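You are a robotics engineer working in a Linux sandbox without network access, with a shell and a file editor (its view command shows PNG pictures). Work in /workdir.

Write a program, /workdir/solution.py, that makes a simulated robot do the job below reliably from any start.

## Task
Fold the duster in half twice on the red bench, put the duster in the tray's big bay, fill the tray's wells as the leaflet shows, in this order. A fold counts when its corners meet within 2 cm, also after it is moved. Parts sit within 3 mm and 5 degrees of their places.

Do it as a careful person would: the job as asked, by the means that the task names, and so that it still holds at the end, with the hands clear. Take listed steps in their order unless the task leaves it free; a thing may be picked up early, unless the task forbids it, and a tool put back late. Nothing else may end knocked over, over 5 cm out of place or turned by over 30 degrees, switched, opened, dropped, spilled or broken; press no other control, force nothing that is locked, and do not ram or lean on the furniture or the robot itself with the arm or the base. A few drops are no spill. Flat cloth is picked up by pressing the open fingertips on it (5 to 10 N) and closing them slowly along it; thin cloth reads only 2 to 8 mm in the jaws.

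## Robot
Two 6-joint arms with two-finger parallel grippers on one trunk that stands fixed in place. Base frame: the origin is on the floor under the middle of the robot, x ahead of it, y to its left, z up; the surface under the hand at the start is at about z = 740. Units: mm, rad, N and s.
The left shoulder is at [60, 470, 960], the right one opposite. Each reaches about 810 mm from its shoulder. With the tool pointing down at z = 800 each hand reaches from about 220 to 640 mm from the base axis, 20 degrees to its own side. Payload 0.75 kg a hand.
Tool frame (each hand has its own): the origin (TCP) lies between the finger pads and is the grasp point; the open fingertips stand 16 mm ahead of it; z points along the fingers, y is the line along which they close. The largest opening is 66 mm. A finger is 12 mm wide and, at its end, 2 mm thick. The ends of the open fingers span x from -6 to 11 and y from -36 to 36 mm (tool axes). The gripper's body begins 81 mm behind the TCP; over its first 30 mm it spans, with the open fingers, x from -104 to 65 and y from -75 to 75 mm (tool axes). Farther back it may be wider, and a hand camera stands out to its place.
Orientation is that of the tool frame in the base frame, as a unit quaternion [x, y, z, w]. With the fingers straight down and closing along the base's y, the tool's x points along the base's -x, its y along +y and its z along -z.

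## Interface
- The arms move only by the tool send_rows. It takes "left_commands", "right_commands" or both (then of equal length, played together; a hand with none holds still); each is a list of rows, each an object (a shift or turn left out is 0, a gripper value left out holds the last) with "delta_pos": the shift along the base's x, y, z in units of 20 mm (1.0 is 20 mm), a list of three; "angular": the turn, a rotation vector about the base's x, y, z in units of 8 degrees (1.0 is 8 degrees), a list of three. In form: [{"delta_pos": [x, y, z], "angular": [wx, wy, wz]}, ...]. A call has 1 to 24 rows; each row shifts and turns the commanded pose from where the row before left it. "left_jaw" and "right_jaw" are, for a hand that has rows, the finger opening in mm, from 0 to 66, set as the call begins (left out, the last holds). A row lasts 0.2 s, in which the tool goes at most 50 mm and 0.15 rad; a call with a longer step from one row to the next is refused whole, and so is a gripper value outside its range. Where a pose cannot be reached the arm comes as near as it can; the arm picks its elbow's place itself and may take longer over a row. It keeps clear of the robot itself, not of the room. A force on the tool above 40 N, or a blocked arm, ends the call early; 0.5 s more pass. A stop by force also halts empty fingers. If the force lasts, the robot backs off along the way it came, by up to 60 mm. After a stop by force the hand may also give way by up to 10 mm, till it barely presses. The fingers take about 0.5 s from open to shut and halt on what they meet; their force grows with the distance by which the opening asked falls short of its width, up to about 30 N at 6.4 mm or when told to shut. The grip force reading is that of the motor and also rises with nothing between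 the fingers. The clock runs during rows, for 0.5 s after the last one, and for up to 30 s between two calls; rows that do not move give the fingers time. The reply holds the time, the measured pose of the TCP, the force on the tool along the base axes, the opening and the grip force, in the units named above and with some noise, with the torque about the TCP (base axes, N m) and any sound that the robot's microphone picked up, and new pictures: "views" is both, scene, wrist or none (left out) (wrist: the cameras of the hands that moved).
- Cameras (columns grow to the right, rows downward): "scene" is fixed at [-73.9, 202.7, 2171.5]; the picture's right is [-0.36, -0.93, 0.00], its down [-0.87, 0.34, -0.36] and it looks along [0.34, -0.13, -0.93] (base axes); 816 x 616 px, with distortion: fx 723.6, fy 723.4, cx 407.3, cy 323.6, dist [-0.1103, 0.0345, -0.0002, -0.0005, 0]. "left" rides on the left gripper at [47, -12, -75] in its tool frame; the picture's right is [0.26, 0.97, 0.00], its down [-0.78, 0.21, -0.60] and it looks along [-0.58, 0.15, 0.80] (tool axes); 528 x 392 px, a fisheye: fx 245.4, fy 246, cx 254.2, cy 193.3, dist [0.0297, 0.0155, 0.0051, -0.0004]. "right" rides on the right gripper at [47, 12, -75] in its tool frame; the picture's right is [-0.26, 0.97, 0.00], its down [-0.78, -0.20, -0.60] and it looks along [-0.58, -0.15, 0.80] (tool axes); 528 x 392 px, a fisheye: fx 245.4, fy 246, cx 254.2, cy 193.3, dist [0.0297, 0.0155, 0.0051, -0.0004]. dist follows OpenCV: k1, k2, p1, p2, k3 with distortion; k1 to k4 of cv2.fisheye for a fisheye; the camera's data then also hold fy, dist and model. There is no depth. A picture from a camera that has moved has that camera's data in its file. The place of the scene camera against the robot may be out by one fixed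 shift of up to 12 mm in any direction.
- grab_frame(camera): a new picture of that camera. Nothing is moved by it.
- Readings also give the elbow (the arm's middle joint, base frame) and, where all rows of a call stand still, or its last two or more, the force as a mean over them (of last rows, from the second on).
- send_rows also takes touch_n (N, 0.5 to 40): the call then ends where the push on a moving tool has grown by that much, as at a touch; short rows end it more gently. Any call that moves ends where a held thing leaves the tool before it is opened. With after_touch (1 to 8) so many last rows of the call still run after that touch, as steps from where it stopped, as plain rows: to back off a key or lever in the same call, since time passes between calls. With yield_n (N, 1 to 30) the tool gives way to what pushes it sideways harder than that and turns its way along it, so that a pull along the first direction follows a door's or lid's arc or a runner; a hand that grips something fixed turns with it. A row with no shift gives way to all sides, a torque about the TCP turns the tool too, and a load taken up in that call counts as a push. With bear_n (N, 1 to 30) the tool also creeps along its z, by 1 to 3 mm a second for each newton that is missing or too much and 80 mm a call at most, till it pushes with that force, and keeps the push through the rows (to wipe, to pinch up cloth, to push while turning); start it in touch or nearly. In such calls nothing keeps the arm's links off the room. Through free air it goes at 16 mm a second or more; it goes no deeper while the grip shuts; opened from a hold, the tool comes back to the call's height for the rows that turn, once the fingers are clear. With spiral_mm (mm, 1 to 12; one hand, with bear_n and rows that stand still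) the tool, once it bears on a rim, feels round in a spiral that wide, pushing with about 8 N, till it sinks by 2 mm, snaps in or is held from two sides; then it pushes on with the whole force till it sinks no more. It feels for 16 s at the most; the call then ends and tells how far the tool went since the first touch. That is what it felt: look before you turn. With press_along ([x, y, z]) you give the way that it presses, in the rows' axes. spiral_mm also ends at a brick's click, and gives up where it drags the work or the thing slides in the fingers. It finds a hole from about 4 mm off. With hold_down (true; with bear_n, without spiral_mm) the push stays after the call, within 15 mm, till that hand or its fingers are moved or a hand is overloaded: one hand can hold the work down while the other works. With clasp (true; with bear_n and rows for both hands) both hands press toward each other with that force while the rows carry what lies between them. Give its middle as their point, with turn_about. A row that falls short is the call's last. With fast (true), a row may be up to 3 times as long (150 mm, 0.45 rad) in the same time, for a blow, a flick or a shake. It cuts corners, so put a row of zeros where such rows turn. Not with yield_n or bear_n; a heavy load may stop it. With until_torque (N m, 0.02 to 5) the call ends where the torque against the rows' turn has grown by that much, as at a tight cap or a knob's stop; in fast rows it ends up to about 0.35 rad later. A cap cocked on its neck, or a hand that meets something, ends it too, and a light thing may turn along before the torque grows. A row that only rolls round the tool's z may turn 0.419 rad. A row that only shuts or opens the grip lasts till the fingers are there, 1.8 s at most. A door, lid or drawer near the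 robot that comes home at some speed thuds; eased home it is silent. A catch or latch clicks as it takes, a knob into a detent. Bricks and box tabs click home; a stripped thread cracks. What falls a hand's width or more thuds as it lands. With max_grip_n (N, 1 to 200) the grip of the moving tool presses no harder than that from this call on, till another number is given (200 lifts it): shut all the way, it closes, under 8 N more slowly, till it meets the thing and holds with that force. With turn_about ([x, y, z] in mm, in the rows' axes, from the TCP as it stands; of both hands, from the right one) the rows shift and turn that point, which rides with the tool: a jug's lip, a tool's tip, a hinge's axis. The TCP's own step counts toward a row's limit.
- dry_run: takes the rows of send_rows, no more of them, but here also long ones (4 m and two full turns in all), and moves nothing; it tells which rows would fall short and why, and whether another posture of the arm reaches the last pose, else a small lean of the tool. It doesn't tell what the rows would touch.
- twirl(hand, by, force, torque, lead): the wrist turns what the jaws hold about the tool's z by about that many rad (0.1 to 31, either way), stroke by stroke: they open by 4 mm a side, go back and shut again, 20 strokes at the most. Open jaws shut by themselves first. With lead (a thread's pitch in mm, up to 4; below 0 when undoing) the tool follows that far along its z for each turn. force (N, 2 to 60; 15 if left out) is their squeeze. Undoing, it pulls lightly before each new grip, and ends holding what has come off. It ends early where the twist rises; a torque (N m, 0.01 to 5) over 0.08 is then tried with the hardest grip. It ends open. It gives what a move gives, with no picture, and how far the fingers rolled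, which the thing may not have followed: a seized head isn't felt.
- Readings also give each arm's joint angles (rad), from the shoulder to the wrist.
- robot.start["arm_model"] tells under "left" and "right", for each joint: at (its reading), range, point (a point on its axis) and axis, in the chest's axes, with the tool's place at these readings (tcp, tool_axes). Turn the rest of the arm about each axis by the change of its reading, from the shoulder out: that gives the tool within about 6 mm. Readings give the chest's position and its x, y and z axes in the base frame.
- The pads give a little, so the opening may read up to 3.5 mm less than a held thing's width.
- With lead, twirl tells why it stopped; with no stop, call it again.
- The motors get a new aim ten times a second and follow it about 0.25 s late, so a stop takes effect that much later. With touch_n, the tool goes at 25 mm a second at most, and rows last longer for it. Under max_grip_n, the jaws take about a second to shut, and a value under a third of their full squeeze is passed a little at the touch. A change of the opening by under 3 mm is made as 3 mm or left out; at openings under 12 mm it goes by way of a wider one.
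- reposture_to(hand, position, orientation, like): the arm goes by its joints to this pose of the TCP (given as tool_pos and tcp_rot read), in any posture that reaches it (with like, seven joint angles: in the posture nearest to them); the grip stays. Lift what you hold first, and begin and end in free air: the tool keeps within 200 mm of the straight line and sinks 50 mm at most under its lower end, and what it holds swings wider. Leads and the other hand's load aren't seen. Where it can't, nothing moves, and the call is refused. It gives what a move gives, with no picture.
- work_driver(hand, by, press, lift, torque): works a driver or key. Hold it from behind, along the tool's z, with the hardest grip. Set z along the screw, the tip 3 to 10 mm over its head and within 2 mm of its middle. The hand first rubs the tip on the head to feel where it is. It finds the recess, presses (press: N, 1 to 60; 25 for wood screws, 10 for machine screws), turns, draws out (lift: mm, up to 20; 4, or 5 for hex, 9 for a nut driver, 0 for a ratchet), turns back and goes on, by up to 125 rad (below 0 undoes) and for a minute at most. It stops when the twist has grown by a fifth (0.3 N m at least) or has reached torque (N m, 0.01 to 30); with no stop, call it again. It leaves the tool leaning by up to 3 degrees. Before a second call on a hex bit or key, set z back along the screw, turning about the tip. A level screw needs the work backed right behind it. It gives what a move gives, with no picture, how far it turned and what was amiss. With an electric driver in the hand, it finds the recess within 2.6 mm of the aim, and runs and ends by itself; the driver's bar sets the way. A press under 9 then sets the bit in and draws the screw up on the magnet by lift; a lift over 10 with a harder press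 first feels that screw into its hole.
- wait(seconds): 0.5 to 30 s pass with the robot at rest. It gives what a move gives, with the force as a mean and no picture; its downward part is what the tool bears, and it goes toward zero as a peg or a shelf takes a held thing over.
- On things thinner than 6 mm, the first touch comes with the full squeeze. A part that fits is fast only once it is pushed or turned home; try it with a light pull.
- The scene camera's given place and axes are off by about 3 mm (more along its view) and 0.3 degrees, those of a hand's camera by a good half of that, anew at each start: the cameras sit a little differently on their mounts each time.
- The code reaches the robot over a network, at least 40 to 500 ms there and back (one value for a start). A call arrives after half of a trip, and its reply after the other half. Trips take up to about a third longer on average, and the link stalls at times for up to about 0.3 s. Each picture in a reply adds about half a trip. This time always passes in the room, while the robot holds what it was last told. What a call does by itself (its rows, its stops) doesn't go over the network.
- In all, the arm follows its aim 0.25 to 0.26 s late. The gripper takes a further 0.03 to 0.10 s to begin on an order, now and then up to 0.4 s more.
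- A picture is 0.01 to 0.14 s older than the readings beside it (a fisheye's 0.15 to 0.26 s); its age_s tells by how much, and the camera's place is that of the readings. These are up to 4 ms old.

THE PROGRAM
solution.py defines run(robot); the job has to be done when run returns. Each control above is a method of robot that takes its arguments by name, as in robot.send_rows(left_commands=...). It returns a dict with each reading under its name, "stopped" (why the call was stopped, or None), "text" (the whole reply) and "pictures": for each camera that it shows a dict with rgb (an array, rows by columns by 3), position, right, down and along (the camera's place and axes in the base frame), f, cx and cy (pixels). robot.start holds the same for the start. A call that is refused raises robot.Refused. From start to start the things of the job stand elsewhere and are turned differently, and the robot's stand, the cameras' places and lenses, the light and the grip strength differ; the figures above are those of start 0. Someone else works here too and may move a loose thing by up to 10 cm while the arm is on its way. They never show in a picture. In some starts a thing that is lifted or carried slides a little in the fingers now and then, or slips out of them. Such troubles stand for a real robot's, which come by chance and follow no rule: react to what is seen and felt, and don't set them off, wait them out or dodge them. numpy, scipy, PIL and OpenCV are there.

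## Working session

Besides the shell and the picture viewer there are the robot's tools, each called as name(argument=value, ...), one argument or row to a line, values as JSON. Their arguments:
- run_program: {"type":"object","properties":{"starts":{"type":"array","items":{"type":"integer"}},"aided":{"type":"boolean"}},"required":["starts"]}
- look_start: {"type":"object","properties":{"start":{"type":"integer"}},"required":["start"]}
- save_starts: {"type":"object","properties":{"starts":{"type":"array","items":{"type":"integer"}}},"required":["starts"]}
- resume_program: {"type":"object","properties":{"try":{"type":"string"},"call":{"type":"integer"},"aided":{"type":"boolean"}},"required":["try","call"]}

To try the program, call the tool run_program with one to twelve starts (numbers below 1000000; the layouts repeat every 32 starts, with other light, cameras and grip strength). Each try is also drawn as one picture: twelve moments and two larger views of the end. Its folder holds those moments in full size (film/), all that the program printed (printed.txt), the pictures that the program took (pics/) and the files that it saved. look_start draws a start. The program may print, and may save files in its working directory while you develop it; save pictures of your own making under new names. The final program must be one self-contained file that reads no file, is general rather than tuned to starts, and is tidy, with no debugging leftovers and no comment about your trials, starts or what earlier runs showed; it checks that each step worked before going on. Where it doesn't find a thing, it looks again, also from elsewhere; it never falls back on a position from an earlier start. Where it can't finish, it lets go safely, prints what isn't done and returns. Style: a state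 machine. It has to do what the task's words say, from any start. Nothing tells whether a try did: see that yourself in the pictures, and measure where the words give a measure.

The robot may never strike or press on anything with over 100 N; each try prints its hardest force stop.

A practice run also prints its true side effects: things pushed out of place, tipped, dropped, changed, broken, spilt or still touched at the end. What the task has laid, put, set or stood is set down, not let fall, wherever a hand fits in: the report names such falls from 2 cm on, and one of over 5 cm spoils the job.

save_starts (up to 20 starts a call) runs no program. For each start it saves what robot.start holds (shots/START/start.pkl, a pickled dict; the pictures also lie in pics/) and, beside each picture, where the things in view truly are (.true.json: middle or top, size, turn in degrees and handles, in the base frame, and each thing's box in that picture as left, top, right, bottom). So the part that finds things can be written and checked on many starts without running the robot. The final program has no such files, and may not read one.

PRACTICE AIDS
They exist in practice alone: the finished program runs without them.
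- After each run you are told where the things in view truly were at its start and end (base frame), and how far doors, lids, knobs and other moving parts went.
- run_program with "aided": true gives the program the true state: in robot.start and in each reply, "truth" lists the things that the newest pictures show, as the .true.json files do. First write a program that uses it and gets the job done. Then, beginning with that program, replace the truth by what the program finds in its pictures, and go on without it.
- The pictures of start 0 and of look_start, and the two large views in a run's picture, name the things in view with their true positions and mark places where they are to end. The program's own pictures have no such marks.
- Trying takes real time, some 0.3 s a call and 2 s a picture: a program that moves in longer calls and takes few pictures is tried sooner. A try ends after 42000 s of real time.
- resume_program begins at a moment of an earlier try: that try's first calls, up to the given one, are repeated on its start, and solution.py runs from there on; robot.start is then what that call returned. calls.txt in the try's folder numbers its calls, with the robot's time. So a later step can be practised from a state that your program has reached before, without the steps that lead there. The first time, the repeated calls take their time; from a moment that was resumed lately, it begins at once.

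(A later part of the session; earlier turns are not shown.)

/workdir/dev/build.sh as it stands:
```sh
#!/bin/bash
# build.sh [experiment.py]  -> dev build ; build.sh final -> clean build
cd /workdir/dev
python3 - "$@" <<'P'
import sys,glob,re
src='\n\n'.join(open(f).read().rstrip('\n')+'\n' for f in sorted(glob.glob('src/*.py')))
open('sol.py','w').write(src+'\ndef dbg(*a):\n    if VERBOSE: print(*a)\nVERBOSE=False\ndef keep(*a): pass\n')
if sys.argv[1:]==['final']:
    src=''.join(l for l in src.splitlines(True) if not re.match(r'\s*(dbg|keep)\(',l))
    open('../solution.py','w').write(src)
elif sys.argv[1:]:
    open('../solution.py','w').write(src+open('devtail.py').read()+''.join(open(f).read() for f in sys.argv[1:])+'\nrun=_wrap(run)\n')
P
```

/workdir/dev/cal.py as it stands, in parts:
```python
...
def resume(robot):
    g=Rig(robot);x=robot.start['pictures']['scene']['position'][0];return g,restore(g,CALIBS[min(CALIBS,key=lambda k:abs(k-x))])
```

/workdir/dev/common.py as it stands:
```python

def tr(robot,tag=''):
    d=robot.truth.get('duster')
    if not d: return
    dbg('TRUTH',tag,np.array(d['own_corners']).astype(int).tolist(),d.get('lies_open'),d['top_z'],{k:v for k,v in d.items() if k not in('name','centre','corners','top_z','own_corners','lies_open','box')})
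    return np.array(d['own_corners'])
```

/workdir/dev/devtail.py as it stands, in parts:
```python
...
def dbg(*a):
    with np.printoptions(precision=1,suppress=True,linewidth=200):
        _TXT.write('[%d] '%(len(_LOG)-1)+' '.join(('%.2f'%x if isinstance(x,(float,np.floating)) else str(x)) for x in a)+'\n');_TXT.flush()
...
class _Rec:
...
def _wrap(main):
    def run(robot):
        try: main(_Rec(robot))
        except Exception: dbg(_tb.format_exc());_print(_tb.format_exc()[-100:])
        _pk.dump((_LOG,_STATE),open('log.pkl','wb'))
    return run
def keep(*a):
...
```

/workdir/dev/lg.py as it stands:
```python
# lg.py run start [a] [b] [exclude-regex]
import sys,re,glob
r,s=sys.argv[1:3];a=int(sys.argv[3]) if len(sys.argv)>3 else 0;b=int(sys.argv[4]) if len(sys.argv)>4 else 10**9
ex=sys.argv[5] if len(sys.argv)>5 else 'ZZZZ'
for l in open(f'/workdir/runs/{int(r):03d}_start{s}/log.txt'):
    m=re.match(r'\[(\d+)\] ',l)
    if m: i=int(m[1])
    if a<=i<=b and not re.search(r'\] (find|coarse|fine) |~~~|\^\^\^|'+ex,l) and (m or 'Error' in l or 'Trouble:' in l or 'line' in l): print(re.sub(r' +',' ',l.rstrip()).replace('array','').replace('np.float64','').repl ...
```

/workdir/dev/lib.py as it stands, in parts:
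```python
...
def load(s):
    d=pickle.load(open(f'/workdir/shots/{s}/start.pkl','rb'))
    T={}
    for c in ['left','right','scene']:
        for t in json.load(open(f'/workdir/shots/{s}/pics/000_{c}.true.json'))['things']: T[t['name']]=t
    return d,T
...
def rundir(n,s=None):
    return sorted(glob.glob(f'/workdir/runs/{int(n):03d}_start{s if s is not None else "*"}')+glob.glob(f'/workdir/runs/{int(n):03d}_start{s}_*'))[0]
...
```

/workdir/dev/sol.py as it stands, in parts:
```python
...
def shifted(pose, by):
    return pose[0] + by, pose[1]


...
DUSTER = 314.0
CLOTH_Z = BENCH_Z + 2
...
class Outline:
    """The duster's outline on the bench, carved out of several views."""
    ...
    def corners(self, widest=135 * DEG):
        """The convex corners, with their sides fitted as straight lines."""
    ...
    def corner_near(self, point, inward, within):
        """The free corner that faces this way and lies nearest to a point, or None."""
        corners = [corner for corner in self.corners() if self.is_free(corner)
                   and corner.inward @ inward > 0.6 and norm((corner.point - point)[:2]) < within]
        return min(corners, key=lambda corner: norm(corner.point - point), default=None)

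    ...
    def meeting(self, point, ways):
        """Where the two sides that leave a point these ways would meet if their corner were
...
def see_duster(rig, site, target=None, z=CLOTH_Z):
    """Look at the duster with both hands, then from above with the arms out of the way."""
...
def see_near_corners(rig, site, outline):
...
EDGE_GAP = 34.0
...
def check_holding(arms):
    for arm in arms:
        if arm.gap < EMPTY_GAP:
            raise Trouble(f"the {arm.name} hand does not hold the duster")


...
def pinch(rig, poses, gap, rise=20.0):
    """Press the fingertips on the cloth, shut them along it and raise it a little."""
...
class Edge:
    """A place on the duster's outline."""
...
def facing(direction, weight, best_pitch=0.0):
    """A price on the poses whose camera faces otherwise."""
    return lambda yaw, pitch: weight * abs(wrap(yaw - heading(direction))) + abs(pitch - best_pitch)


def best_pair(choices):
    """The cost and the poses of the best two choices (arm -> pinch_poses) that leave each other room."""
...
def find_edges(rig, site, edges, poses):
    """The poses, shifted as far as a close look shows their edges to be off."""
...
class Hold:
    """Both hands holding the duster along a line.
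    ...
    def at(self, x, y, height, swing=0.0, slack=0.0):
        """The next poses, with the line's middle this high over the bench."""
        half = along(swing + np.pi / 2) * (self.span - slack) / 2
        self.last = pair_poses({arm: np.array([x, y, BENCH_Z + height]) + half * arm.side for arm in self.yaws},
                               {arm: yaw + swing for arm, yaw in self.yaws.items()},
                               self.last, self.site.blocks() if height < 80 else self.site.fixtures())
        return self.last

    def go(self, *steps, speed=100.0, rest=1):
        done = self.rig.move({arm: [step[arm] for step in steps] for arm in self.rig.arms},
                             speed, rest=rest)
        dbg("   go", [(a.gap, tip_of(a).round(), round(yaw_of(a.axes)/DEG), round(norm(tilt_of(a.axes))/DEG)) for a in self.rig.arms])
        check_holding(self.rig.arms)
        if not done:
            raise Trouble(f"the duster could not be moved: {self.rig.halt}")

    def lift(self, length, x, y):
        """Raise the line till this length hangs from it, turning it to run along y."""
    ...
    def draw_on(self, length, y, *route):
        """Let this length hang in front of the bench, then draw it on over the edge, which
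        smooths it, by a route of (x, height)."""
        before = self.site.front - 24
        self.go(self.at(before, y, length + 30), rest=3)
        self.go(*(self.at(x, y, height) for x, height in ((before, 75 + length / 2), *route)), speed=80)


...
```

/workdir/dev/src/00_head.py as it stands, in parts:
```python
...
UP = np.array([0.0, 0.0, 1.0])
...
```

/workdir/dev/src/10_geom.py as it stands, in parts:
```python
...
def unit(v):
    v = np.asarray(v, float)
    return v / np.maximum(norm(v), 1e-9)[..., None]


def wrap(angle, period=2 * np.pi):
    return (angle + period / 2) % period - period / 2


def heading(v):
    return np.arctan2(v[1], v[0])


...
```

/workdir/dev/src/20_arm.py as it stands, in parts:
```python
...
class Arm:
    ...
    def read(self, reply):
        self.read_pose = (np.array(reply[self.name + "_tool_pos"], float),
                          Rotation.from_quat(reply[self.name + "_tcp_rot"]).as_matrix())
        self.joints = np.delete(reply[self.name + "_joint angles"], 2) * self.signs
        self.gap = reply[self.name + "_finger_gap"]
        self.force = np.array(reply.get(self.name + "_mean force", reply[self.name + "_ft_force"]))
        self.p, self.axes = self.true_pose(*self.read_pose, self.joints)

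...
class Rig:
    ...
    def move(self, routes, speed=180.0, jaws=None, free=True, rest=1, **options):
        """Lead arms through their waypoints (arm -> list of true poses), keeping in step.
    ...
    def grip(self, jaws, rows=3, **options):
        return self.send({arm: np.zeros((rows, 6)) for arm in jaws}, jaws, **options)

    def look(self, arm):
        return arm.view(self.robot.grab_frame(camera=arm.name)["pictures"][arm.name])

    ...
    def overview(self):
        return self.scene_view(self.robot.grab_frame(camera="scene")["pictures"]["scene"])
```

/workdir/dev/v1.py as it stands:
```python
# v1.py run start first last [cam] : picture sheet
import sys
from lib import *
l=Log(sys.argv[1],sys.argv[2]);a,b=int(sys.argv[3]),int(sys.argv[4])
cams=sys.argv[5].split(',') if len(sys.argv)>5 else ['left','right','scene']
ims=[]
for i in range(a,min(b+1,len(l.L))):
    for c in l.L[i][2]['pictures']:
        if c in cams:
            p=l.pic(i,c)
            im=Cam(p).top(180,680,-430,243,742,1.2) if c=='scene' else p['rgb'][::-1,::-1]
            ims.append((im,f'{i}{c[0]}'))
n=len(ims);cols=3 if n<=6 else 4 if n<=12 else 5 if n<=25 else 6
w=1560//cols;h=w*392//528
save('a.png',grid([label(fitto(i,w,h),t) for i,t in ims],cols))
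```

```bash
cd /workdir/dev; cat lib.py; df -h /workdir | tail -1; du -sh ../runs; ls -la ../runs/047_start6 ../runs/048_start33; ls ../runs/*/log.pkl | wc -l; python3 st.py 48
```

```text
import pickle,json,numpy as np,cv2
def load(s):
    d=pickle.load(open(f'/workdir/shots/{s}/start.pkl','rb'))
    T={}
    for c in ['left','right','scene']:
        for t in json.load(open(f'/workdir/shots/{s}/pics/000_{c}.true.json'))['things']: T[t['name']]=t
    return d,T
def loadpic(path):
    p=json.load(open(path[:-4]+'.json')); p['rgb']=cv2.imread(path)[:,:,::-1].copy(); return p
class Cam:
    def __init__(s,p):
        s.p=np.array(p['position'],float); R=np.array([p['right'],p['down'],p['along']],float).T
        u,_,v=np.linalg.svd(R); s.R=u@v
        s.f=np.array([p['f'],p.get('fy',p['f'])]); s.c=np.array([p['cx'],p['cy']]); s.d=np.array(p['dist'],float); s.fish=p['model']=='fisheye'; s.rgb=p['rgb']
        s.K=np.array([[s.f[0],0,s.c[0]],[0,s.f[1],s.c[1]],[0,0,1]])
    def proj(s,P):
        P=np.asarray(P,float); q=(P-s.p)@s.R
        if s.fish:
            r=np.hypot(q[...,0],q[...,1])+1e-9; t=np.arctan2(r,q[...,2]); t2=t*t
            td=t*(1+t2*(s.d[0]+t2*(s.d[1]+t2*(s.d[2]+t2*s.d[3]))))
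            return q[...,:2]*(td/r)[...,None]*s.f+s.c
        x=q[...,0]/q[...,2]; y=q[...,1]/q[...,2]; r2=x*x+y*y; k1,k2,p1,p2,k3=s.d
        g=1+r2*(k1+r2*(k2+r2*k3))
        return np.stack([x*g+2*p1*x*y+p2*(r2+2*x*x),y*g+p1*(r2+2*y*y)+2*p2*x*y],-1)*s.f+s.c
    def rays(s,uv):
        uv=np.asarray(uv,float); sh=uv.shape[:-1]; a=uv.reshape(-1,1,2)
        n=(cv2.fisheye.undistortPoints(a,s.K,s.d) if s.fish else cv2.undistortPoints(a,s.K,s.d)).reshape(-1,2)
        r=np.c_[n,np.ones(len(n))]; r/=np.linalg.norm(r,axis=1)[:,None]
        return (r@s.R.T).reshape(sh+(3,))
    def hit(s,uv,z):
        r=s.rays(uv); return s.p+r*((z-s.p[2])/r[...,2])[...,None]
    def plane(s,o,u,v,w,h,interp=cv2.INTER_CUBIC):
        P=np.asarray(o,float)+np.arange(w)[None,:,None]*np.asarray(u,float)+np.arange(h)[:,None,None]*np.asarray(v,float)
        m=s.proj(P).astype(np.float32)
        return cv2.remap(s.rgb,m[...,0],m[...,1],interp)
    def top(s,x0,x1,y0,y1,z,res=1.):
        return s.plane([x1,y1,z],[0,-res,0],[-res,0,0],int((y1-y0)/res),int((x1-x0)/res))
def save(n,rgb): cv2.imwrite('/workdir/tmp/'+n,np.ascontiguousarray(rgb[:,:,::-1]) if rgb.ndim==3 else rgb)
def grid(ims,n):
    ims=list(ims)
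    while len(ims)%n: ims.append(np.zeros_like(ims[0]))
    return np.vstack([np.hstack(ims[i:i+n]) for i in range(0,len(ims),n)])
def label(im,t):
    im=np.ascontiguousarray(im); cv2.putText(im,str(t),(3,14),0,.5,(0,255,255),1); return im
import glob
np.set_printoptions(suppress=True,linewidth=180,precision=2)
def rundir(n,s=None):
    return sorted(glob.glob(f'/workdir/runs/{int(n):03d}_start{s if s is not None else "*"}')+glob.glob(f'/workdir/runs/{int(n):03d}_start{s}_*'))[0]
class Log:
    def __init__(s,n,st=None):
        s.dir=rundir(n,st);s.L,s.S=pickle.load(open(s.dir+'/log.pkl','rb'))
    def reply(s,i):
        r=dict(s.L[i][2]);r['pictures']={k:{**p,'rgb':cv2.imdecode(p['rgb'],1)} for k,p in r['pictures'].items()};return r
    def pic(s,i,cam=None):
        P=s.reply(i)['pictures'];return P[cam] if cam else next(iter(P.values()))
    def idx(s,cam,a=0,b=10**9): return [i for i,l in enumerate(s.L) if cam in l[2]['pictures'] and a<=i<=b]
def fitto(im,w,h): return cv2.resize(im,(w,h),interpolation=cv2.INTER_AREA if w<im.shape[1] else cv2.INTER_CUBIC)
class Off:
    "offline rig with the calibration of a run"
    def __init__(s,n,st,cal=None):
        import sol,types
        s.l=l=Log(n,st);c=[x for x in (Log(cal,st) if cal else l).S if x[2]=='calib'][-1][3:]
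        s.rig=g=sol.Rig(types.SimpleNamespace(start=l.reply(0)))
        g.scene_error=np.array(c[2])
        for a,e in zip(g.arms,c[3:]): a.error=np.array(e)
        s.site=sol.Site(np.array(c[0]),np.array(c[1]))
    def at(s,i):
        while 'left_tool_pos' not in s.l.L[i][2]: i-=1
        for a in s.rig.arms: a.read(s.l.L[i][2]);a.resync()
    def view(s,i):
        s.at(i);c,p=next(iter(s.l.reply(i)['pictures'].items()))
        return s.rig.scene_view(p) if c=='scene' else getattr(s.rig,c).view(p)
/dev/vda        252G  2.6G   79G   4% /
946M	../runs
../runs/047_start6:
total 10112
drwxr-xr-x  2 agent agent    4096 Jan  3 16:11 .
drwxr-xr-x 86 agent agent    4096 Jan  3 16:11 ..
-rw-r--r--  1 agent agent    9080 Jan  1  1970 calls.txt
-rw-r--r--  1 agent agent  974465 Jan  1  1970 film.png
-rw-r--r--  1 agent agent 9228741 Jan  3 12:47 log.pkl
-rw-r--r--  1 agent agent    2392 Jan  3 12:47 log.txt
-rw-r--r--  1 agent agent       0 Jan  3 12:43 printed.txt
-rw-r--r--  1 agent agent  118952 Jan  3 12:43 solution.py

../runs/048_start33:
total 1444
drwxr-xr-x  2 agent agent    4096 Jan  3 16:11 .
drwxr-xr-x 86 agent agent    4096 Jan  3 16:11 ..
-rw-r--r--  1 agent agent   16924 Jan  1  1970 calls.txt
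-rw-r--r--  1 agent agent 1296741 Jan  1  1970 film.png
-rw-r--r--  1 agent agent   31709 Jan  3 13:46 log.txt
-rw-r--r--  1 agent agent       0 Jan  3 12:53 printed.txt
-rw-r--r--  1 agent agent  116738 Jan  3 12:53 solution.py
64
## 33 |find_@38 0.25 |clear:cre@45 |clear:bee@62 0.25 |shake@83 0.81 |sprea@132 0.84 |F1@153 b0 b4 0.49[3 15] |F2@178 b3 b5 0.25[26 13 3 14 25 13] |stow@203 |shake@206 !duster is not where it was 0.28 |shake@235 !right hand can't get at duster's corner 0.24 |shake@275 0.86 |F1@331 b2 b7 0.48[26 42] |F2@357 b1 b1 0.25[26 19 38 26 14 38] |stow@382 0.25 |stow@402 |check@419 0.24[28 16 43 20 16 32] |hand_:bee@425 |seat:bee@442 |hand_:soa@470 |seat:soa@488 |hand_:oil@513 |seat:oil@531 |hand_:cor@557 |seat:cor@574 |hand_:cre@603 |seat:cre@620 |hand_:red@648 |seat:red@670 |hand_:bla@697 |seat:bla@720 |check@745 !PRINT The kit is packed.
## 34 |find_@38 0.28 |clear:bla@45 |clear:oil@62 |clear:soa@82 0.28 |shake@105 0.89 |F1@155 b5 b4 0.49[11 6] |F2@179 b1 b4 !a ply of duster stayed behind 0.49[11 10] |F2@210 b2 b4 0.25[16 9 11 13 16 19] |stow@237 |shake@240 !right hand can't get at duster's corner 0.14 |shake@265 !left hand can't get at duster's corner 0.13 |shake@290 !duster trails no corner 0.10 |shake@315 !right hand does not hold duster 0.11 |shake@330 0.55 |sprea@379 0.88 |F1@400 b2 b3 0.50[3 2] |F2@425 b1 b4 !a ply of duster stayed behind 0.49[3 2] |F2@456 b3 b5 0.25[5 13 3 15 7 14] |stow@481 0.24 |stow@500 |check@517 0.19[4 11 5 8 6 12] |hand_:bee@522 |seat:bee@539 |hand_:soa@566 |seat:soa@585 |hand_:oil@612 |seat:oil@632 |hand_:cor@656 |seat:cor@678 !cork rubber does not sit in its well |find_:cor@707 |seat:cor@719 FORCE@743 !cork rubber does not sit in its well |find_:cor@748 |seat:cor@760 !right hand has no way to grasp cork rubber |find_:cor@768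 |seat:cor@780 !cork rubber is not where it was |find_:cor@790 |seat:cor@802 !cork rubber is not where it was |find_:cor@812 |seat:cor@824 !right hand has no way to grasp cork rubber |find_:cor@837 !cork rubber is not in its well; cream filler
## 35 |find_@38 0.27 |clear:red@45 |clear:cor@64 |clear:bla@79 |clear:soa@95 |clear:bee@111 0.27 |shake@133 0.89 |clear:cre@185 0.89 |F1@211 b4 b12 |sprea@214 0.85 |F1@235 b0 b0 0.51[8 8] |F2@261 b4 b7 0.26[14 12 8 12 15 14] |stow@286 |shake@289 !left hand can't get at duster's corner 0.35 |shake@329 0.83 |sprea@377 0.84 |sprea@397 0.85 |F1@417 b4 b1 0.50[4 21] |F2@441 b5 b2 0.25[30 48 21] |clear:soa@466 0.25 |shake@487 !duster is not where it was 0.25 |shake@497 !right hand can't get at duster's corner 0.18 |shake@522 0.78 |shake@570 0.64 |sprea@618 !duster is not folded and in big bay; beeswax
## 41 |find_@38 0.21 |clear:cor@44 |clear:bla@61 !left hand has no way to grasp black filler s |find_:bla@67 0.21 |clear:bla@84 !black filler stick does not keep still |find_:bla@96 0.21 |clear:bla@113 !black filler stick does not keep still |find_:bla@125 0.21 |clear:bla@142 !black filler stick does not keep still |find_:bla@157 0.21 |clear:bla@174 !left hand has no way to grasp black filler s |find_:bla@179 0.21 !duster is not folded and in big bay; beeswax
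## 43 |find_@38 0.29 |clear:cor@45 |clear:red@64 |clear:bee@81 |clear:oil@97 0.29 |shake@119 !right hand does not hold duster 0.29 |shake@134 0.91 |clear:cre@182 0.91 |F1@205 b1 b1 0.50[9 13] |F2@229 b0 b3 0.26[8 6 65 9 60 62] |stow@254 |shake@257 !right hand can't get at duster's corner 0.18 |shake@282 0.42 |shake@330 0.69 |sprea@381 !left hand does not hold duster 0.67 |sprea@404 !right hand does not hold duster 0.65 |sprea@425 !left hand does not hold duster 0.61 |shake@444 0.49 |shake@493 0.67 |sprea@542 0.84 |F1@565 b19 b2 |sprea@568 !duster is not folded and in big bay; beeswax
## 46 |find_@41 0.31 |clear:red@48 |clear:cre@63 |clear:bla@77 |clear:soa@95 |clear:oil@111 |clear:bee@128 0.31 |shake@150 0.94 |F1@198 b4 b5 0.50[13 12] |F2@222 b3 b6 0.26[12 24 26 33 19 34] |stow@247 |shake@250 0.45 |sprea@300 !duster's edge is not where it should be 0.45 |sprea@316 !duster's edge is not where it should be 0.45 |sprea@332 !duster's edge is not where it should be 0.45 |shake@348 !right hand can't get at duster's corner 0.64 |sprea@388 0.74 |sprea@409 0.78 |sprea@429 0.75 |sprea@450 !right hand does not hold duster 0.76 |sprea@469 !right hand does not hold duster 0.74 |sprea@489 !right hand does not hold duster 0.74 |sprea@509 !right hand does not hold duster 0.74 |sprea@529 !right hand does not hold duster 0.73 |sprea@549 0.82 |F1@570 b3 b6 0.47[2 29] |F2@596 b4 b8 0.24[3 28 27 26 26 32] |stow@621 0.24 |stow@640 |check@659 0.21[3 31 19 29 19 28] |hand_:bee@664 |seat:bee@683 |hand_:soa@713 |seat:soa@730 |hand_:oil@760 |seat:oil@776 |hand_:cor@799 |seat:cor@815 |hand_:cre@839 |seat:cre@856 |hand_:red@881 |seat:red@899 |hand_:bla@937 |seat:bla@953 |check@984 |find_@990 |seat:cre@1002 !jaws did not shut squarely on cream filler s |find_:cre@1016 |seat:cre@1028 !jaws did not shut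 squarely on cream filler s |find_:cre@1041 |seat:cre@1053 !tray is not where it was |find_:cre@1076 |hand_:cre@1088 !there is no room to stand cream filler stick |find_:cre@1103 |hand_:cre@1115 !there is no room to stand cream filler stick |find_:cre@1130 |hand_:cre@1142 !there is no room to stand cream filler stick |find_:cre@1157 |hand_:cre@1169 !there is no room to stand cream filler stick |find_:cre@1185 |hand_:cre@1197 !there is no room to stand cream filler stick |find_:cre@1213 |hand_:cre@1225 !there is no room to stand cream filler stick |find_:cre@1241 |hand_:cre@1253 !there is no room to stand cream filler stick |find_:cre@1268 !cream filler stick is not in its well; red f
## 49 |find_@38 0.30 |clear:cre@49 |clear:bla@67 |clear:soa@84 |clear:bee@100 0.30 |shake@123 0.70 |clear:oil@174 0.70 |shake@197 0.92 |F1@247 b2 b9 0.52[18 25] |F2@272 b2 b19 !a ply of duster stayed behind 0.51[19 25] |F2@303 b3 b16 !a ply of duster stayed behind 0.50[20 18] |F2@334 b3 b12 !a ply of duster stayed behind 0.50[20 21] |F2@366 b2 b14 !a ply of duster stayed behind 0.51[28 22] |F2@397 b9 b13 0.25[30 29 27 13 51 48] |stow@424 0.24 |stow@443 |check@461 0.24[22 50 28 42 37] |hand_:bee@466 |seat:bee@485 |hand_:soa@511 |seat:soa@530 |hand_:oil@557 |seat:oil@578 |hand_:cor@601 |seat:cor@620 |hand_:cre@647 |seat:cre@668 |hand_:red@704 |seat:red@722 |hand_:bla@793 |seat:bla@814 !black filler stick does not sit in its well |find_:bla@862 |hand_:bla@874 !right hand has no way to grasp black filler  |find_:bla@875 |hand_:bla@887 !right hand has no way to grasp black filler  |find_:bla@888 |hand_:bla@900 !right hand has no way to grasp black filler  |find_:bla@901 |hand_:bla@913 !right hand has no way to grasp black filler  |find_:bla@914 |hand_:bla@926 !right hand has no way to grasp black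 filler  |find_:bla@927 |hand_:bla@939 !right hand has no way to grasp black filler  |find_:bla@940 |hand_:bla@952 !right hand has no way to grasp black filler  |find_:bla@953 !black filler stick is not in its well
## 50 |find_@38 0.29 |clear:cor@45 |clear:red@60 |clear:bla@75 |clear:oil@91 0.29 |shake@112 0.69 |shake@160 0.67 |sprea@210 0.83 |F1@233 b7 b1 0.49[10 14] |F2@259 !duster is not where it was 0.49[10 14] |F2@272 !duster is not where it was 0.49[10 14] |F2@285 !duster is not where it was 0.49[10 14] |F2@298 !duster is not where it was 0.49[10 14] |F2@311 !duster is not where it was 0.49[10 14] |F2@324 !duster is not where it was 0.49[10 14] |F2@337 !duster is not where it was 0.49[10 14] |F2@350 !duster is not where it was 0.49[10 14] |F2@363 !duster is not where it was 0.49[10 14] |F2@376 !duster is not where it was 0.49[10 14] |F2@389 !duster is not where it was 0.49[10 14] |F2@402 !duster is not where it was 0.49[10 14] !duster is not folded and in big bay; beeswax
## 53 |find_@38 0.25 |clear:bla@48 |clear:cor@67 |clear:cre@84 |clear:soa@101 |clear:bee@120 0.25 |shake@141 0.18 |shake@192 !right hand can't get at duster's corner 0.24 |shake@217 0.73 |sprea@266 0.86 |F1@287 b4 b3 0.50[5 11] |F2@312 b11 b2 !a ply of duster stayed behind 0.49[4 12] |F2@343 b13 b3 0.24[17 16 12 11 20 18] |stow@368 0.24 |stow@391 |check@410 0.25[20 15 11 11 11 13] |stow@416 !left hand can't get at duster's corner |check@418 0.25[20 15 11 11 11 13] |stow@423 !left hand can't get at duster's corner |check@425 0.25[20 15 11 11 11 13] |stow@430 !left hand can't get at duster's corner |check@432 0.25[20 15 11 11 11 13] |stow@437 !left hand can't get at duster's corner |check@439 0.25[20 15 11 11 11 13] !duster is not folded and in big bay; beeswax
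## 54 |find_@39 0.28 |shake@45 !hands have no room to hold duster there 0.39 |shake@77 0.82 |sprea@126 0.82 |F1@147 b1 b2 !hands have no room to hold duster there 0.39[57 11] |shake@169 !hands have no room to hold duster there 0.25 |shake@202 !duster is not in view 0.25 |shake@229 0.86 |F1@277 b9 b1 !hands have no room to hold duster there 0.42[20 28] |shake@300 !hands have no room to hold duster there 0.40 |shake@333 !hands have no room to hold duster there 0.37 |shake@365 !hands have no room to hold duster there 0.38 |shake@397 !right hand can't get at duster's corner 0.25 |shake@422 !hands have no room to hold duster there 0.28 |shake@455 !hands have no room to hold duster there 0.26 |shake@488 FORCE@507 !hands have no room to hold duster there !duster is not folded and in big bay; beeswax
```

```bash
cd /workdir/dev; python3 - <<'P'
import re
s=open('devtail.py').read()
s=s.replace("""        _pk.dump((_LOG,_STATE),open('log.pkl','wb'))""","""        pics=[p for l in _LOG for p in l[2]['pictures'].values()]
        for k in range(0,len(pics),40):
            _pk.dump([p['rgb'] for p in pics[k:k+40]],open('pics%d.pkl'%(k//40),'wb'))
        for k,p in enumerate(pics): p['rgb']=k
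        _pk.dump((_LOG,_STATE),open('log.pkl','wb'))""")
open('devtail.py','w').write(s)
s=open('lib.py').read()
s=s.replace("""{**p,'rgb':cv2.imdecode(p['rgb'],1)} for k,p in r['pictures'].items()};return r""","""{**p,'rgb':cv2.imdecode(s.raw(p['rgb']),1)} for k,p in r['pictures'].items()};return r
    def raw(s,k):
        if not isinstance(k,int): return k
        if k//40 not in s.ch: s.ch[k//40]=pickle.load(open(s.dir+'/pics%d.pkl'%(k//40),'rb'))
        return s.ch[k//40][k%40]""").replace("s.dir=rundir(n,st);","s.dir=rundir(n,st);s.ch={};")
open('lib.py','w').write(s)
P
ls -la ../runs/0[34]*/log.pkl | awk '{print $5,$9}' | tr '\n' ' ' | sed 's/..\/runs\///g; s/\/log.pkl//g'; for a in "33 322 357" "46 562 596" "49 238 272"; do python3 lg.py 48 $a 'press|edge|>>'; done
```

```text
4338743 030_start26 16420521 031_start26 14463749 032_start26 2228031 033_start1 15827622 034_start26 6547859 035_start26 15419794 036_start1 3643613 037_start1 11242573 038_start24 8567459 039_start24 33849102 040_start3 4570022 041_start24 8577966 042_start24 9056632 043_start24 8505597 044_start6 9703395 045_start6 11580396 046_start24 9228741 047_start6 39509104 048_start41 [323] go [(1.4,([556.,149.,757.]),107,2),(2.0,([554.,-59.,756.]),81,17)]
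[325] STATE read_duster None call 325 t 698
[331] see 0.89 [309.2 310.9] [(268,-137,95),(578,156,85),(273,168,97)]
[331] frame [[271.0,171.0],[263.0,-140.0],[555.0,-113.0],[577.0,164.0]]
[331] TRUTH [[567,155,757],[281,164,741],[274,-142,741],[564,-89,740]] 0.86 []
[331] STATE fold_once None call 331 t 711
[333] near corner left [273.7 166. 742. ] [ 3.1 -4.6 0. ] 2.43
[334] near corner right [ 263.8 -140.1 742. ] [1. 0.3 0. ] 7.43
[345] pinched [2.3,2.0] [([430.1,149.4,755.9]),([ 420.1,-105.3,755.3])]
[346] go [(2.3,([423.,175.,918.]),-89,7),(2.0,([423.,-86.,918.]),91,10)]
[346] TRUTH hangs [[447,186,796],[438,174,779],[417,-121,776],[420,-89,794]] 0.12 [23. 37.]
[347] go [(2.3,([230.,174.,801.]),-91,32),(2.0,([231.,-80.,800.]),94,32)]
[347] TRUTH trailed [[339,195,760],[332,178,745],[342,-116,741],[329,-74,746]] 0.40 [24. 44.]
[348] go [(2.3,([212.,174.,916.]),-89,10),(2.0,([209.,-88.,916.]),90,12)]
[349] go [(2.3,([209.,224.,920.]),-89,8),(2.0,([209.,-33.,921.]),90,10)]
[350] go [(2.3,([403.,226.,749.]),-89,7),(2.0,([404.,-32.,749.]),91,11)]
[350] TRUTH laid [[273,250,741],[280,225,745],[274,-70,749],[294,-35,753]] 0.46 [26. 41.]
[352] STATE check_strip None call 352 t 757
[357] see 0.49 [161.7 318. ] [(262,-61,82),(419,-51,98),(414,251,92),(264,252,96)]
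[357] frame [[259.0,251.0],[267.0,-65.0],[421.0,-54.0],[416.0,246.0]]
[357] TRUTH [[273,250,741],[280,225,746],[273,-70,751],[294,-34,753]] 0.48 [26. 42.]
[357] STATE fold_again None call 357 t 764
[563] go [(2.2,([562.,164.,758.]),-90,3),(1.7,([562.,-74.,758.]),66,24)]
[565] STATE read_duster None call 565 t 1098
[570] see 0.83 [279.4 316.1] [(333,-111,98),(602,-99,83),(619,176,95),(347,200,100)]
[570] frame [[347.0,204.0],[332.0,-112.0],[604.0,-95.0],[619.0,178.0]]
[570] TRUTH [[347,198,741],[623,169,741],[594,-80,741],[333,-115,741]] 0.82 []
[570] STATE fold_once None call 570 t 1105
[572] near corner left [346.2 201.3 742. ] [-0.4 -2.8 0. ] 3.20
[573] near corner right [ 328.4 -111.5 742. ] [-3.6 0.7 0. ] 5.85
[584] pinched [1.7,1.7] [([501. ,171.2,754.4]),([481.6,-96.6,751.3])]
[585] go [(1.7,([433.,181.,921.]),-88,5),(1.7,([432.,-91.,920.]),91,7)]
[585] TRUTH hangs [[429,198,775],[433,195,781],[415,-91,780],[423,-106,783]] 0.11 [ 8. 17.]
[586] go [(1.7,([236.,180.,799.]),-91,24),(1.7,([237.,-89.,801.]),92,25)]
[586] TRUTH trailed [[345,201,742],[348,198,741],[345,-62,742],[335,-110,751]] 0.42 [ 4. 50.]
[587] go [(1.7,([216.,181.,917.]),-89,7),(1.7,([216.,-92.,915.]),91,8)]
[588] go [(1.7,([216.,233.,920.]),-89,5),(1.7,([216.,-38.,922.]),91,7)]
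[589] go [(1.7,([413.,233.,749.]),-88,7),(1.7,([412.,-37.,750.]),92,10)]
[589] TRUTH laid [[273,255,743],[274,254,742],[273,-29,752],[277,-56,744]] 0.47 [ 2. 28.]
[591] STATE check_strip None call 591 t 1148
[596] see 0.48 [163.4 316.6] [(281,-55,121),(421,-54,90),(428,253,85),(273,257,104)]
[596] frame [[271.0,265.0],[269.0,-54.0],[425.0,-61.0],[432.0,248.0]]
[596] TRUTH [[272,255,742],[273,253,741],[274,-28,752],[277,-55,743]] 0.47 [ 2. 29.]
[596] STATE fold_again None call 596 t 1155
[238] go [(1.8,([ 216.,165.,1075.]),-44,1),(1.8,([ 214.,-79.,1072.]),42,1)]
[240] go [(1.8,([560.,167.,756.]),-45,1),(1.8,([561.,-77.,759.]),43,16)]
[242] STATE read_duster None call 242 t 518
[247] see 0.94 [315.8 317.1] [(293,-131,90),(603,-103,90),(589,180,100),(297,183,96)]
[247] frame [[296.0,186.0],[294.0,-131.0],[608.0,-94.0],[588.0,180.0]]
[247] TRUTH [[585,193,759],[599,-99,761],[295,-131,741],[298,185,741]] 0.92 []
[247] STATE fold_once None call 247 t 527
[249] near corner left [297.9 184.5 742. ] [ 2.3 -1.7 0. ] 1.97
[250] near corner right [ 286.3 -131.4 742. ] [-8. -0.7 0. ] 8.60
[260] pinched [1.8,2.4] [([452.4,168.2,753.8]),([ 439.5,-107.1,755.4])]
[261] go [(1.8,([432.,183.,920.]),-89,3),(2.4,([428.,-95.,919.]),91,5)]
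[261] TRUTH hangs [[457,207,783],[459,-89,771],[444,-116,785],[436,193,775]] 0.11 [26. 34.]
[262] go [(1.8,([237.,185.,796.]),-91,25),(2.4,([236.,-93.,800.]),91,26)]
[262] TRUTH trailed [[355,210,758],[367,-95,758],[337,-119,741],[342,195,741]] 0.44 [26. 42.]
[263] go [(1.8,([214.,185.,917.]),-89,7),(2.4,([215.,-97.,917.]),90,7)]
[264] go [(1.8,([215.,237.,922.]),-90,4),(2.4,([215.,-41.,920.]),91,5)]
[265] go [(1.8,([409.,236.,748.]),-89,4),(2.4,([411.,-40.,752.]),91,6)]
[265] TRUTH laid [[267,259,741],[264,-55,741],[284,-71,741],[265,243,748]] 0.51 [18. 26.]
[267] STATE check_strip None call 267 t 578
[272] see 0.52 [165.3 331. ] [(261,-51,143),(285,-73,137),(422,-55,97),(421,254,85),(269,259,98)]
[272] frame [[265.0,259.0],[264.0,-73.0],[425.0,-59.0],[424.0,253.0]]
[272] TRUTH [[267,259,741],[264,-55,741],[283,-71,741],[265,243,748]] 0.52 [18. 25.]
[272] STATE fold_again None call 272 t 587
```

```bash
cd /workdir/dev; python3 v1.py 47 6 0 200; echo ok
```

```text
ok
```

View /workdir/tmp/a.png

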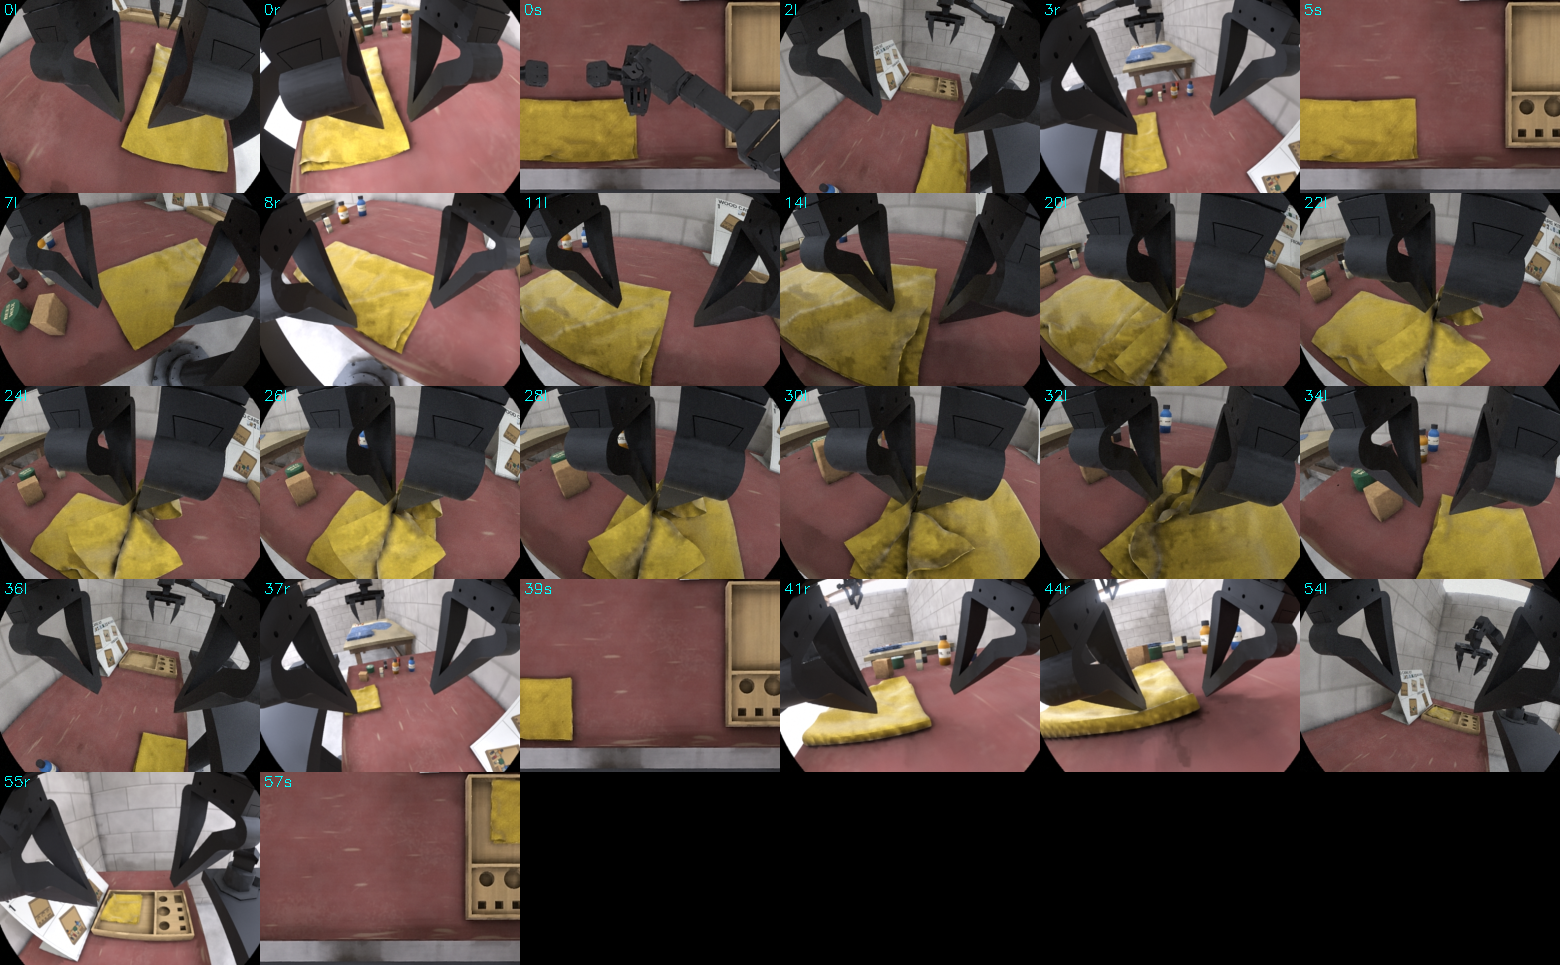

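```bash
cd /workdir/dev; for v in src_v1 src_v2 src_v3; do echo "== $v"; grep -h -A2 -E '^def ' $v/4[35]*.py | grep -E '^def |"""' | sed 's/^def //; s/(.*//; s/    """/   -- /; s/"""//' | paste -sd' ' | fold -w 4000; done; grep -n -E '^def |^    def ' exp1[5-9].py exp2[0-2].py | cut -d'(' -f1 | paste -sd' '
```

```text
== src_v1
tip_of press    -- Press fingertips on the bench in these poses  pinch_poses    --      first: upright, and shutting across the heading ridge. check_holding pinch    -- Pinch up the duster at poses      look shows them. Gives the Pinch of each of these corners. leaning_off    -- The tilt that takes a hand's body away from the other hand. corner_poses    -- The pinch_poses at a corner, with a price on those whose camera faces off the duster. pinch_beside    -- Pinch a corner while the other hand holds on. take_side    -- Pinch the handiest side of the spread duster by its corners; None if there is none. take_end    -- Pinch an end of the once folded duster: first its folded corner, then the two loose     ones, which lie toward the robot. fold    -- Fold a held duster in half; False if it had to be laid down unfolded. edge_spots    -- Places just inside the outline, a hand's width from a corner:  pinch_nearest_corner    -- Have a hand pinch the corner of the duster that lies nearest to the robot. shake_out    -- Open a heaped duster. stow    -- Take the folded duster by its four corners and draw it into the big bay. put_down_duster    -- Lay the duster on the bench, however the hands have it.
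== src_v2
tip_of press    -- Press fingertips on the bench in these poses  pinch_poses    --      first: upright, and shutting across the heading ridge. check_holding hover    -- Bring open hands over their poses; gives the duster's outline as each of them sees it. pinch    -- Press the fingertips on the cloth, shut them along it and raise it a little. corner_poses    -- The pinch_poses at a corner, with a price on those whose camera faces off the duster. pinch_corner    -- Pinch a corner, keeping off the other hand. Gives the hand's heading less that of the     corner's diagonal. facing    -- A price on the poses whose camera faces otherwise. plan_edges    -- The cost and the poses for pinching two edges  find_edges    -- The poses, shifted as far as a close look shows their edges to be off. release put_down_duster    -- Lay the duster on the bench, however the hands have it. lay_flat take_side    -- Pinch one ply at both ends of a straight side; None if the duster has none within reach. edge_spots    -- Places just inside the outline, a hand's width from a corner:  pinch_nearest_corner    -- Have a hand pinch the corner of the duster that lies nearest to the robot. pinch_heap    -- Pinch a heaped duster beside one of its corners. Gives the arm that did it. shake_out    -- Take a heaped duster by two neighbouring corners. fold_once    -- Lift the spread duster by the middles of two edges, so that it hangs double, and lay it     down. The upper half lies slacker, and so leaves a rim of the lower one bare. pinch_rim    -- Have the right hand pinch the rim of the lower ply, which then carries the upper one. fold_again    -- Lift the folded duster by the middles of its long sides, and lay it down toward the tray. stow    -- Draw the folded duster over the tray's rim into the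 big bay, by its closed corner.
== src_v3
tip_of press    -- Press fingertips on the bench in these poses  pinch_poses    --      first: upright, and shutting across the heading ridge. check_holding hover    -- Bring open hands over their poses; gives the duster's outline as each of them sees it. pinch    -- Press the fingertips on the cloth, shut them along it and raise it a little. corner_poses    -- The pinch_poses at a corner, with a price on those whose camera faces off the duster. pinch_corner    -- Pinch a corner, keeping off the other hand. Gives the hand's heading less that of the     corner's diagonal. facing    -- A price on the poses whose camera faces otherwise. best_pair    -- The cost and the poses of the best two choices  plan_edges    -- The best_pair for pinching two edges  find_edges    -- The poses, shifted as far as a close look shows their edges to be off. release put_down_duster    -- Lay the duster on the bench, however the hands have it. lay_flat take_side    -- Pinch one ply at both ends of a straight side; None if the duster has none within reach. edge_spots    -- Places just inside the outline, a hand's width from a corner:  pinch_nearest_corner    -- Have a hand pinch the corner of the duster that lies nearest to the robot. pinch_heap    -- Pinch a heaped duster beside one of its corners. Gives the arm that did it. shake_out    -- Take a heaped duster by two neighbouring corners. lay_double    -- Lift the duster by its new crease, so that it hangs double, and lay it down. Each half is     trailed over the bench in turn, which takes the curl out of its corners. fold_once    -- Fold the spread duster, taking it by the middles of two edges. scoop    -- Take all plies at the edges: one finger pins them while the other pushes them up against it. fold_again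    -- Fold the once folded duster, taking it by the middles of its open edge and its crease. stow    -- Draw the folded duster over the tray's rim into the big bay, by its closed corner.
exp15.py:2:def grab exp15.py:14:def fold2 exp15.py:19:    def go exp15.py:27:    def see exp15.py:31:    def over exp15.py:35:def stow2 exp15.py:45:def run exp16.py:2:def grab exp16.py:14:def fold2 exp16.py:19:def stow2 exp16.py:29:def run exp17.py:2:def desc exp17.py:3:def tipped exp17.py:5:def fold2 exp17.py:13:    def lpose exp17.py:19:    def go exp17.py:30:    def over exp17.py:35:def stow2 exp17.py:45:def run exp18.py:2:def run exp18.py:5:    def C exp19.py:2:def run exp19.py:6:    def rel exp20.py:2:def desc exp20.py:3:def fold2 exp20.py:15:    def go exp20.py:21:def stow2 exp20.py:31:def run exp21.py:2:def run exp21.py:5:    def C exp22.py:2:def desc exp22.py:3:def pinch_edge exp22.py:14:def least exp22.py:15:def letgo exp22.py:17:def fold1 exp22.py:26:def fold2 exp22.py:36:    def go exp22.py:42:def stow2 exp22.py:54:def run
```

```bash
cd /workdir/dev; for s in 33 34 35 43 46 49 53; do echo "# $s"; grep -E 'TRUTH|STATE (fold_again|stow|check_bay)|carried|down' ../runs/048_start$s/log.txt | grep -v -E 'hangs|trailed|laid|set down|\] +down \[[^]]*\] \[' | awk '/STATE fold_again/{p=1} /STATE stow/{q=1} p{print} q&&/TRUTH/{p=0;q=0}' | sed 's/  */ /g; s/, /,/g' | grep -v STATE | cut -c1-150 | grep -v 'TRUTH carried' | head -12; done
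```

```text
# 33
[193] carried 2.30 True
[195] down [ 1. -1.7 13.2] 
[203] TRUTH [[270,241,743],[291,252,753],[280,244,751],[272,241,741]] 0.25 [26. 13. 3. 14. 25. 13.] 
[220] TRUTH [[243,62,741],[426,186,748],[582,107,916],[367,125,743]] 0.34 [] 
[372] carried 2.00 True
[374] down [ 0.4 -1.2 13.9] 
[382] TRUTH [[269,249,741],[279,225,745],[268,244,759],[292,219,744]] 0.25 [26. 19. 38. 26. 14. 38.] 
[402] TRUTH [[339,170,741],[341,144,745],[343,164,756],[354,130,743]] 0.25 [26. 17. 43. 23. 19. 38.] 
# 34
[194] carried 1.60 False
[196] down [ 4.7 -251.9 15.4] 
[210] TRUTH [[265,253,744],[271,-61,741],[279,-67,741],[268,242,743]] 0.49 [11. 10.] 
[227] carried 3.00 True
[229] down [-0.4 -1. 15.1] 
[237] TRUTH [[265,253,744],[270,248,758],[267,259,751],[267,242,743]] 0.25 [16. 9. 11. 13. 16. 19.] 
[253] TRUTH [[579,111,892],[587,98,915],[578,114,890],[584,105,892]] 0.11 [28. 4. 8. 31. 24. 11.] 
[440] carried 7.30 False
[442] down [ -0.6 -248.3 15.1] 
[456] TRUTH [[267,255,745],[278,-58,746],[277,-57,744],[266,254,742]] 0.49 [3. 2.] 
[471] carried 2.10 True
[473] down [ 0.9 0. 15. ] 
# 35
[276] carried 2.40 True
[278] down [-0.8 -1.7 12.8] 
[286] TRUTH [[265,256,744],[267,250,756],[275,257,750],[267,249,741]] 0.26 [14. 12. 8. 12. 15. 14.] 
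[302] TRUTH [[424,42,752],[549,101,857],[569,143,885],[441,33,742]] 0.23 [22. 54.] 
[456] carried 2.00 True
[458] down [ 2.2 -1.5 11.7] 
[466] TRUTH [[306,269,788],[282,274,770],[276,266,751],[338,216,744]] 0.25 [30. 48. 21.] 
[487] TRUTH [[306,269,788],[282,274,770],[276,266,751],[338,216,744]] 0.25 [30. 48. 21.] 
[497] TRUTH [[306,269,788],[282,274,770],[276,266,751],[338,216,744]] 0.25 [30. 48. 21.] 
[510] TRUTH [[532,164,759],[551,101,741],[561,66,753],[532,159,791]] 0.12 [68. 32. 38.] 
[522] TRUTH [[518,-8,741],[449,38,740],[416,62,750],[525,-56,742]] 0.18 [49. 42.] 
[535] TRUTH [[385,-68,758],[627,-99,809],[614,-90,803],[365,-32,751]] 0.24 [42. 17.] 
# 43
[244] carried 2.30 True
[246] down [ 1.8 -1. 14.2] 
[254] TRUTH [[261,255,741],[260,248,744],[263,256,747],[297,213,776]] 0.26 [ 8. 6. 65. 9. 60. 62.] 
[270] TRUTH [[490,45,742],[484,12,748],[570,118,841],[605,111,905]] 0.18 [34.] 
# 46
[237] carried 2.00 True
[239] down [-0.3 -1.6 13.4] 
[247] TRUTH [[271,243,741],[273,232,745],[279,264,749],[283,232,761]] 0.26 [12. 24. 26. 33. 19. 34.] 
[263] TRUTH [[239,30,741],[375,15,749],[584,104,888],[396,131,753]] 0.40 [] 
[611] carried 2.00 True
[613] down [ 1.4 -1.7 13.9] 
[621] TRUTH [[269,251,743],[272,251,742],[287,230,745],[287,257,762]] 0.24 [ 3. 28. 27. 26. 26. 32.] 
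[640] TRUTH [[330,160,743],[332,159,742],[337,134,745],[347,158,757]] 0.24 [ 2. 27. 22. 26. 21. 29.] 
# 49
[287] carried 1.80 False
[289] down [ -4. -266.3 14.6] 
[303] TRUTH [[266,254,741],[264,-57,741],[285,-71,741],[263,237,748]] 0.51 [19. 25.] 
[318] carried 7.00 False
[320] down [ -3.9 -255.8 15.2] 
[334] TRUTH [[265,251,741],[268,-59,742],[284,-68,741],[262,232,747]] 0.50 [20. 18.] 
[350] carried 8.00 False
[352] down [ -0.9 -247.7 15.7] 
[366] TRUTH [[265,251,741],[268,-60,741],[287,-69,741],[262,232,747]] 0.50 [20. 21.] 
[381] carried 7.30 False
[383] down [ 0.5 -257.1 16.1] 
[397] TRUTH [[265,245,741],[265,-67,741],[286,-75,742],[258,218,744]] 0.51 [28. 22.] 
# 53
[327] carried 1.60 False
[329] down [ -1.2 -249. 15.1] 
[343] TRUTH [[323,-30,741],[315,277,741],[323,286,741],[321,-26,741]] 0.49 [ 4. 12.] 
[358] carried 2.80 True
[360] down [ 1.4 -0.7 13.4] 
[368] TRUTH [[313,310,749],[315,295,741],[324,302,741],[319,305,758]] 0.24 [17. 16. 12. 11. 20. 18.] 
[391] TRUTH [[391,234,753],[387,220,741],[398,224,741],[392,221,762]] 0.24 [19. 17. 16. 12. 22. 22.] 
```

```bash
cd /workdir/dev; cp -r src src_v4; cat ed.py; cat > exp27.py <<'P'

GRIP_AT=42;INSET=16
def fold1(rig,site,corners):
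    way=unit(corners[rig.left].point-corners[rig.right].point);ahead=np.cross(way,UP)
    edges={arm:Edge(c.point-way*arm.side*GRIP_AT,ahead) for arm,c in corners.items()}
    poses=best_pair({arm:e.poses(arm,site,INSET,facing(-way*arm.side,10)) for arm,e in edges.items()})[1]
    poses=find_edges(rig,site,edges,poses)
    pinch(rig,poses,EDGE_GAP);check_holding(poses)
    lk=lambda t:([rig.look(a) for a in rig.arms],keep('truth',t))[0]
    lk('pinched')
    hold,front,length=Hold(rig,site),site.front,DUSTER-INSET-EDGE_GAP/2
    x,y=site.strip
    hold.lift(length,front+60,site.lane);lk('hangs')
    hold.draw_on(length,y,(front+90,150),(x+length-45,100))
    hold.go(hold.at(x+165,y,112),rest=2)
    views=lk('drawn');rig.overview()
    ends={}
    for arm,v in zip(rig.arms,views):
        o=Outline([v],site);g=np.array([x,y+arm.side*DUSTER/2,CLOTH_Z])
        k=o.corner_near(g,unit([1,-arm.side,0]),60)
        ends[arm]=o.meeting(k.point,np.array([[1,0,0],[0,-arm.side,0.]]))
        dbg('end',arm.name,k.point,ends[arm])
    mid=sum(ends.values())/2;way=unit(ends[rig.left]-ends[rig.right]);ahead=np.cross(way,UP);sw=wrap(heading(way)-np.pi/2)
    off=DUSTER-length
    hold.go(*(hold.at(*(mid+ahead*(off+(DUSTER-2*off)*(1-s)))[:2],8+96*np.sin(s*np.pi)**.8,sw) for s in (.6,.7,.8,.9,1)),speed=70,rest=2)
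    lk('down')
    rig.grip(dict.fromkeys(rig.arms,18),rows=4);lk('open')
    rig.move({a:[shifted(a.aim,-ahead*42),shifted(a.aim,-ahead*42+UP*50)] for a in rig.arms},speed=50);lk('wiped')
def run(robot):
    g,site=resume(robot)
    o=see_duster(g,site)
    fold1(g,site,see_near_corners(g,site,o))
    dbg('CALL',_Rec.n);o=see_duster(g,site);see_near_corners(g,site,o)
P
./build.sh common.py cal.py exp27.py
```

```text
def sub(f,*pairs):
    s=open(f).read()
    for a,b in zip(pairs[::2],pairs[1::2]):
        assert a in s,(f,a);s=s.replace(a,b)
    open(f,'w').write(s)
def cut(f,a,b,new):
    s=open(f).read();i=s.index(a);j=s.index(b,i) if b else len(s)
    open(f,'w').write(s[:i]+new+s[j:])
```

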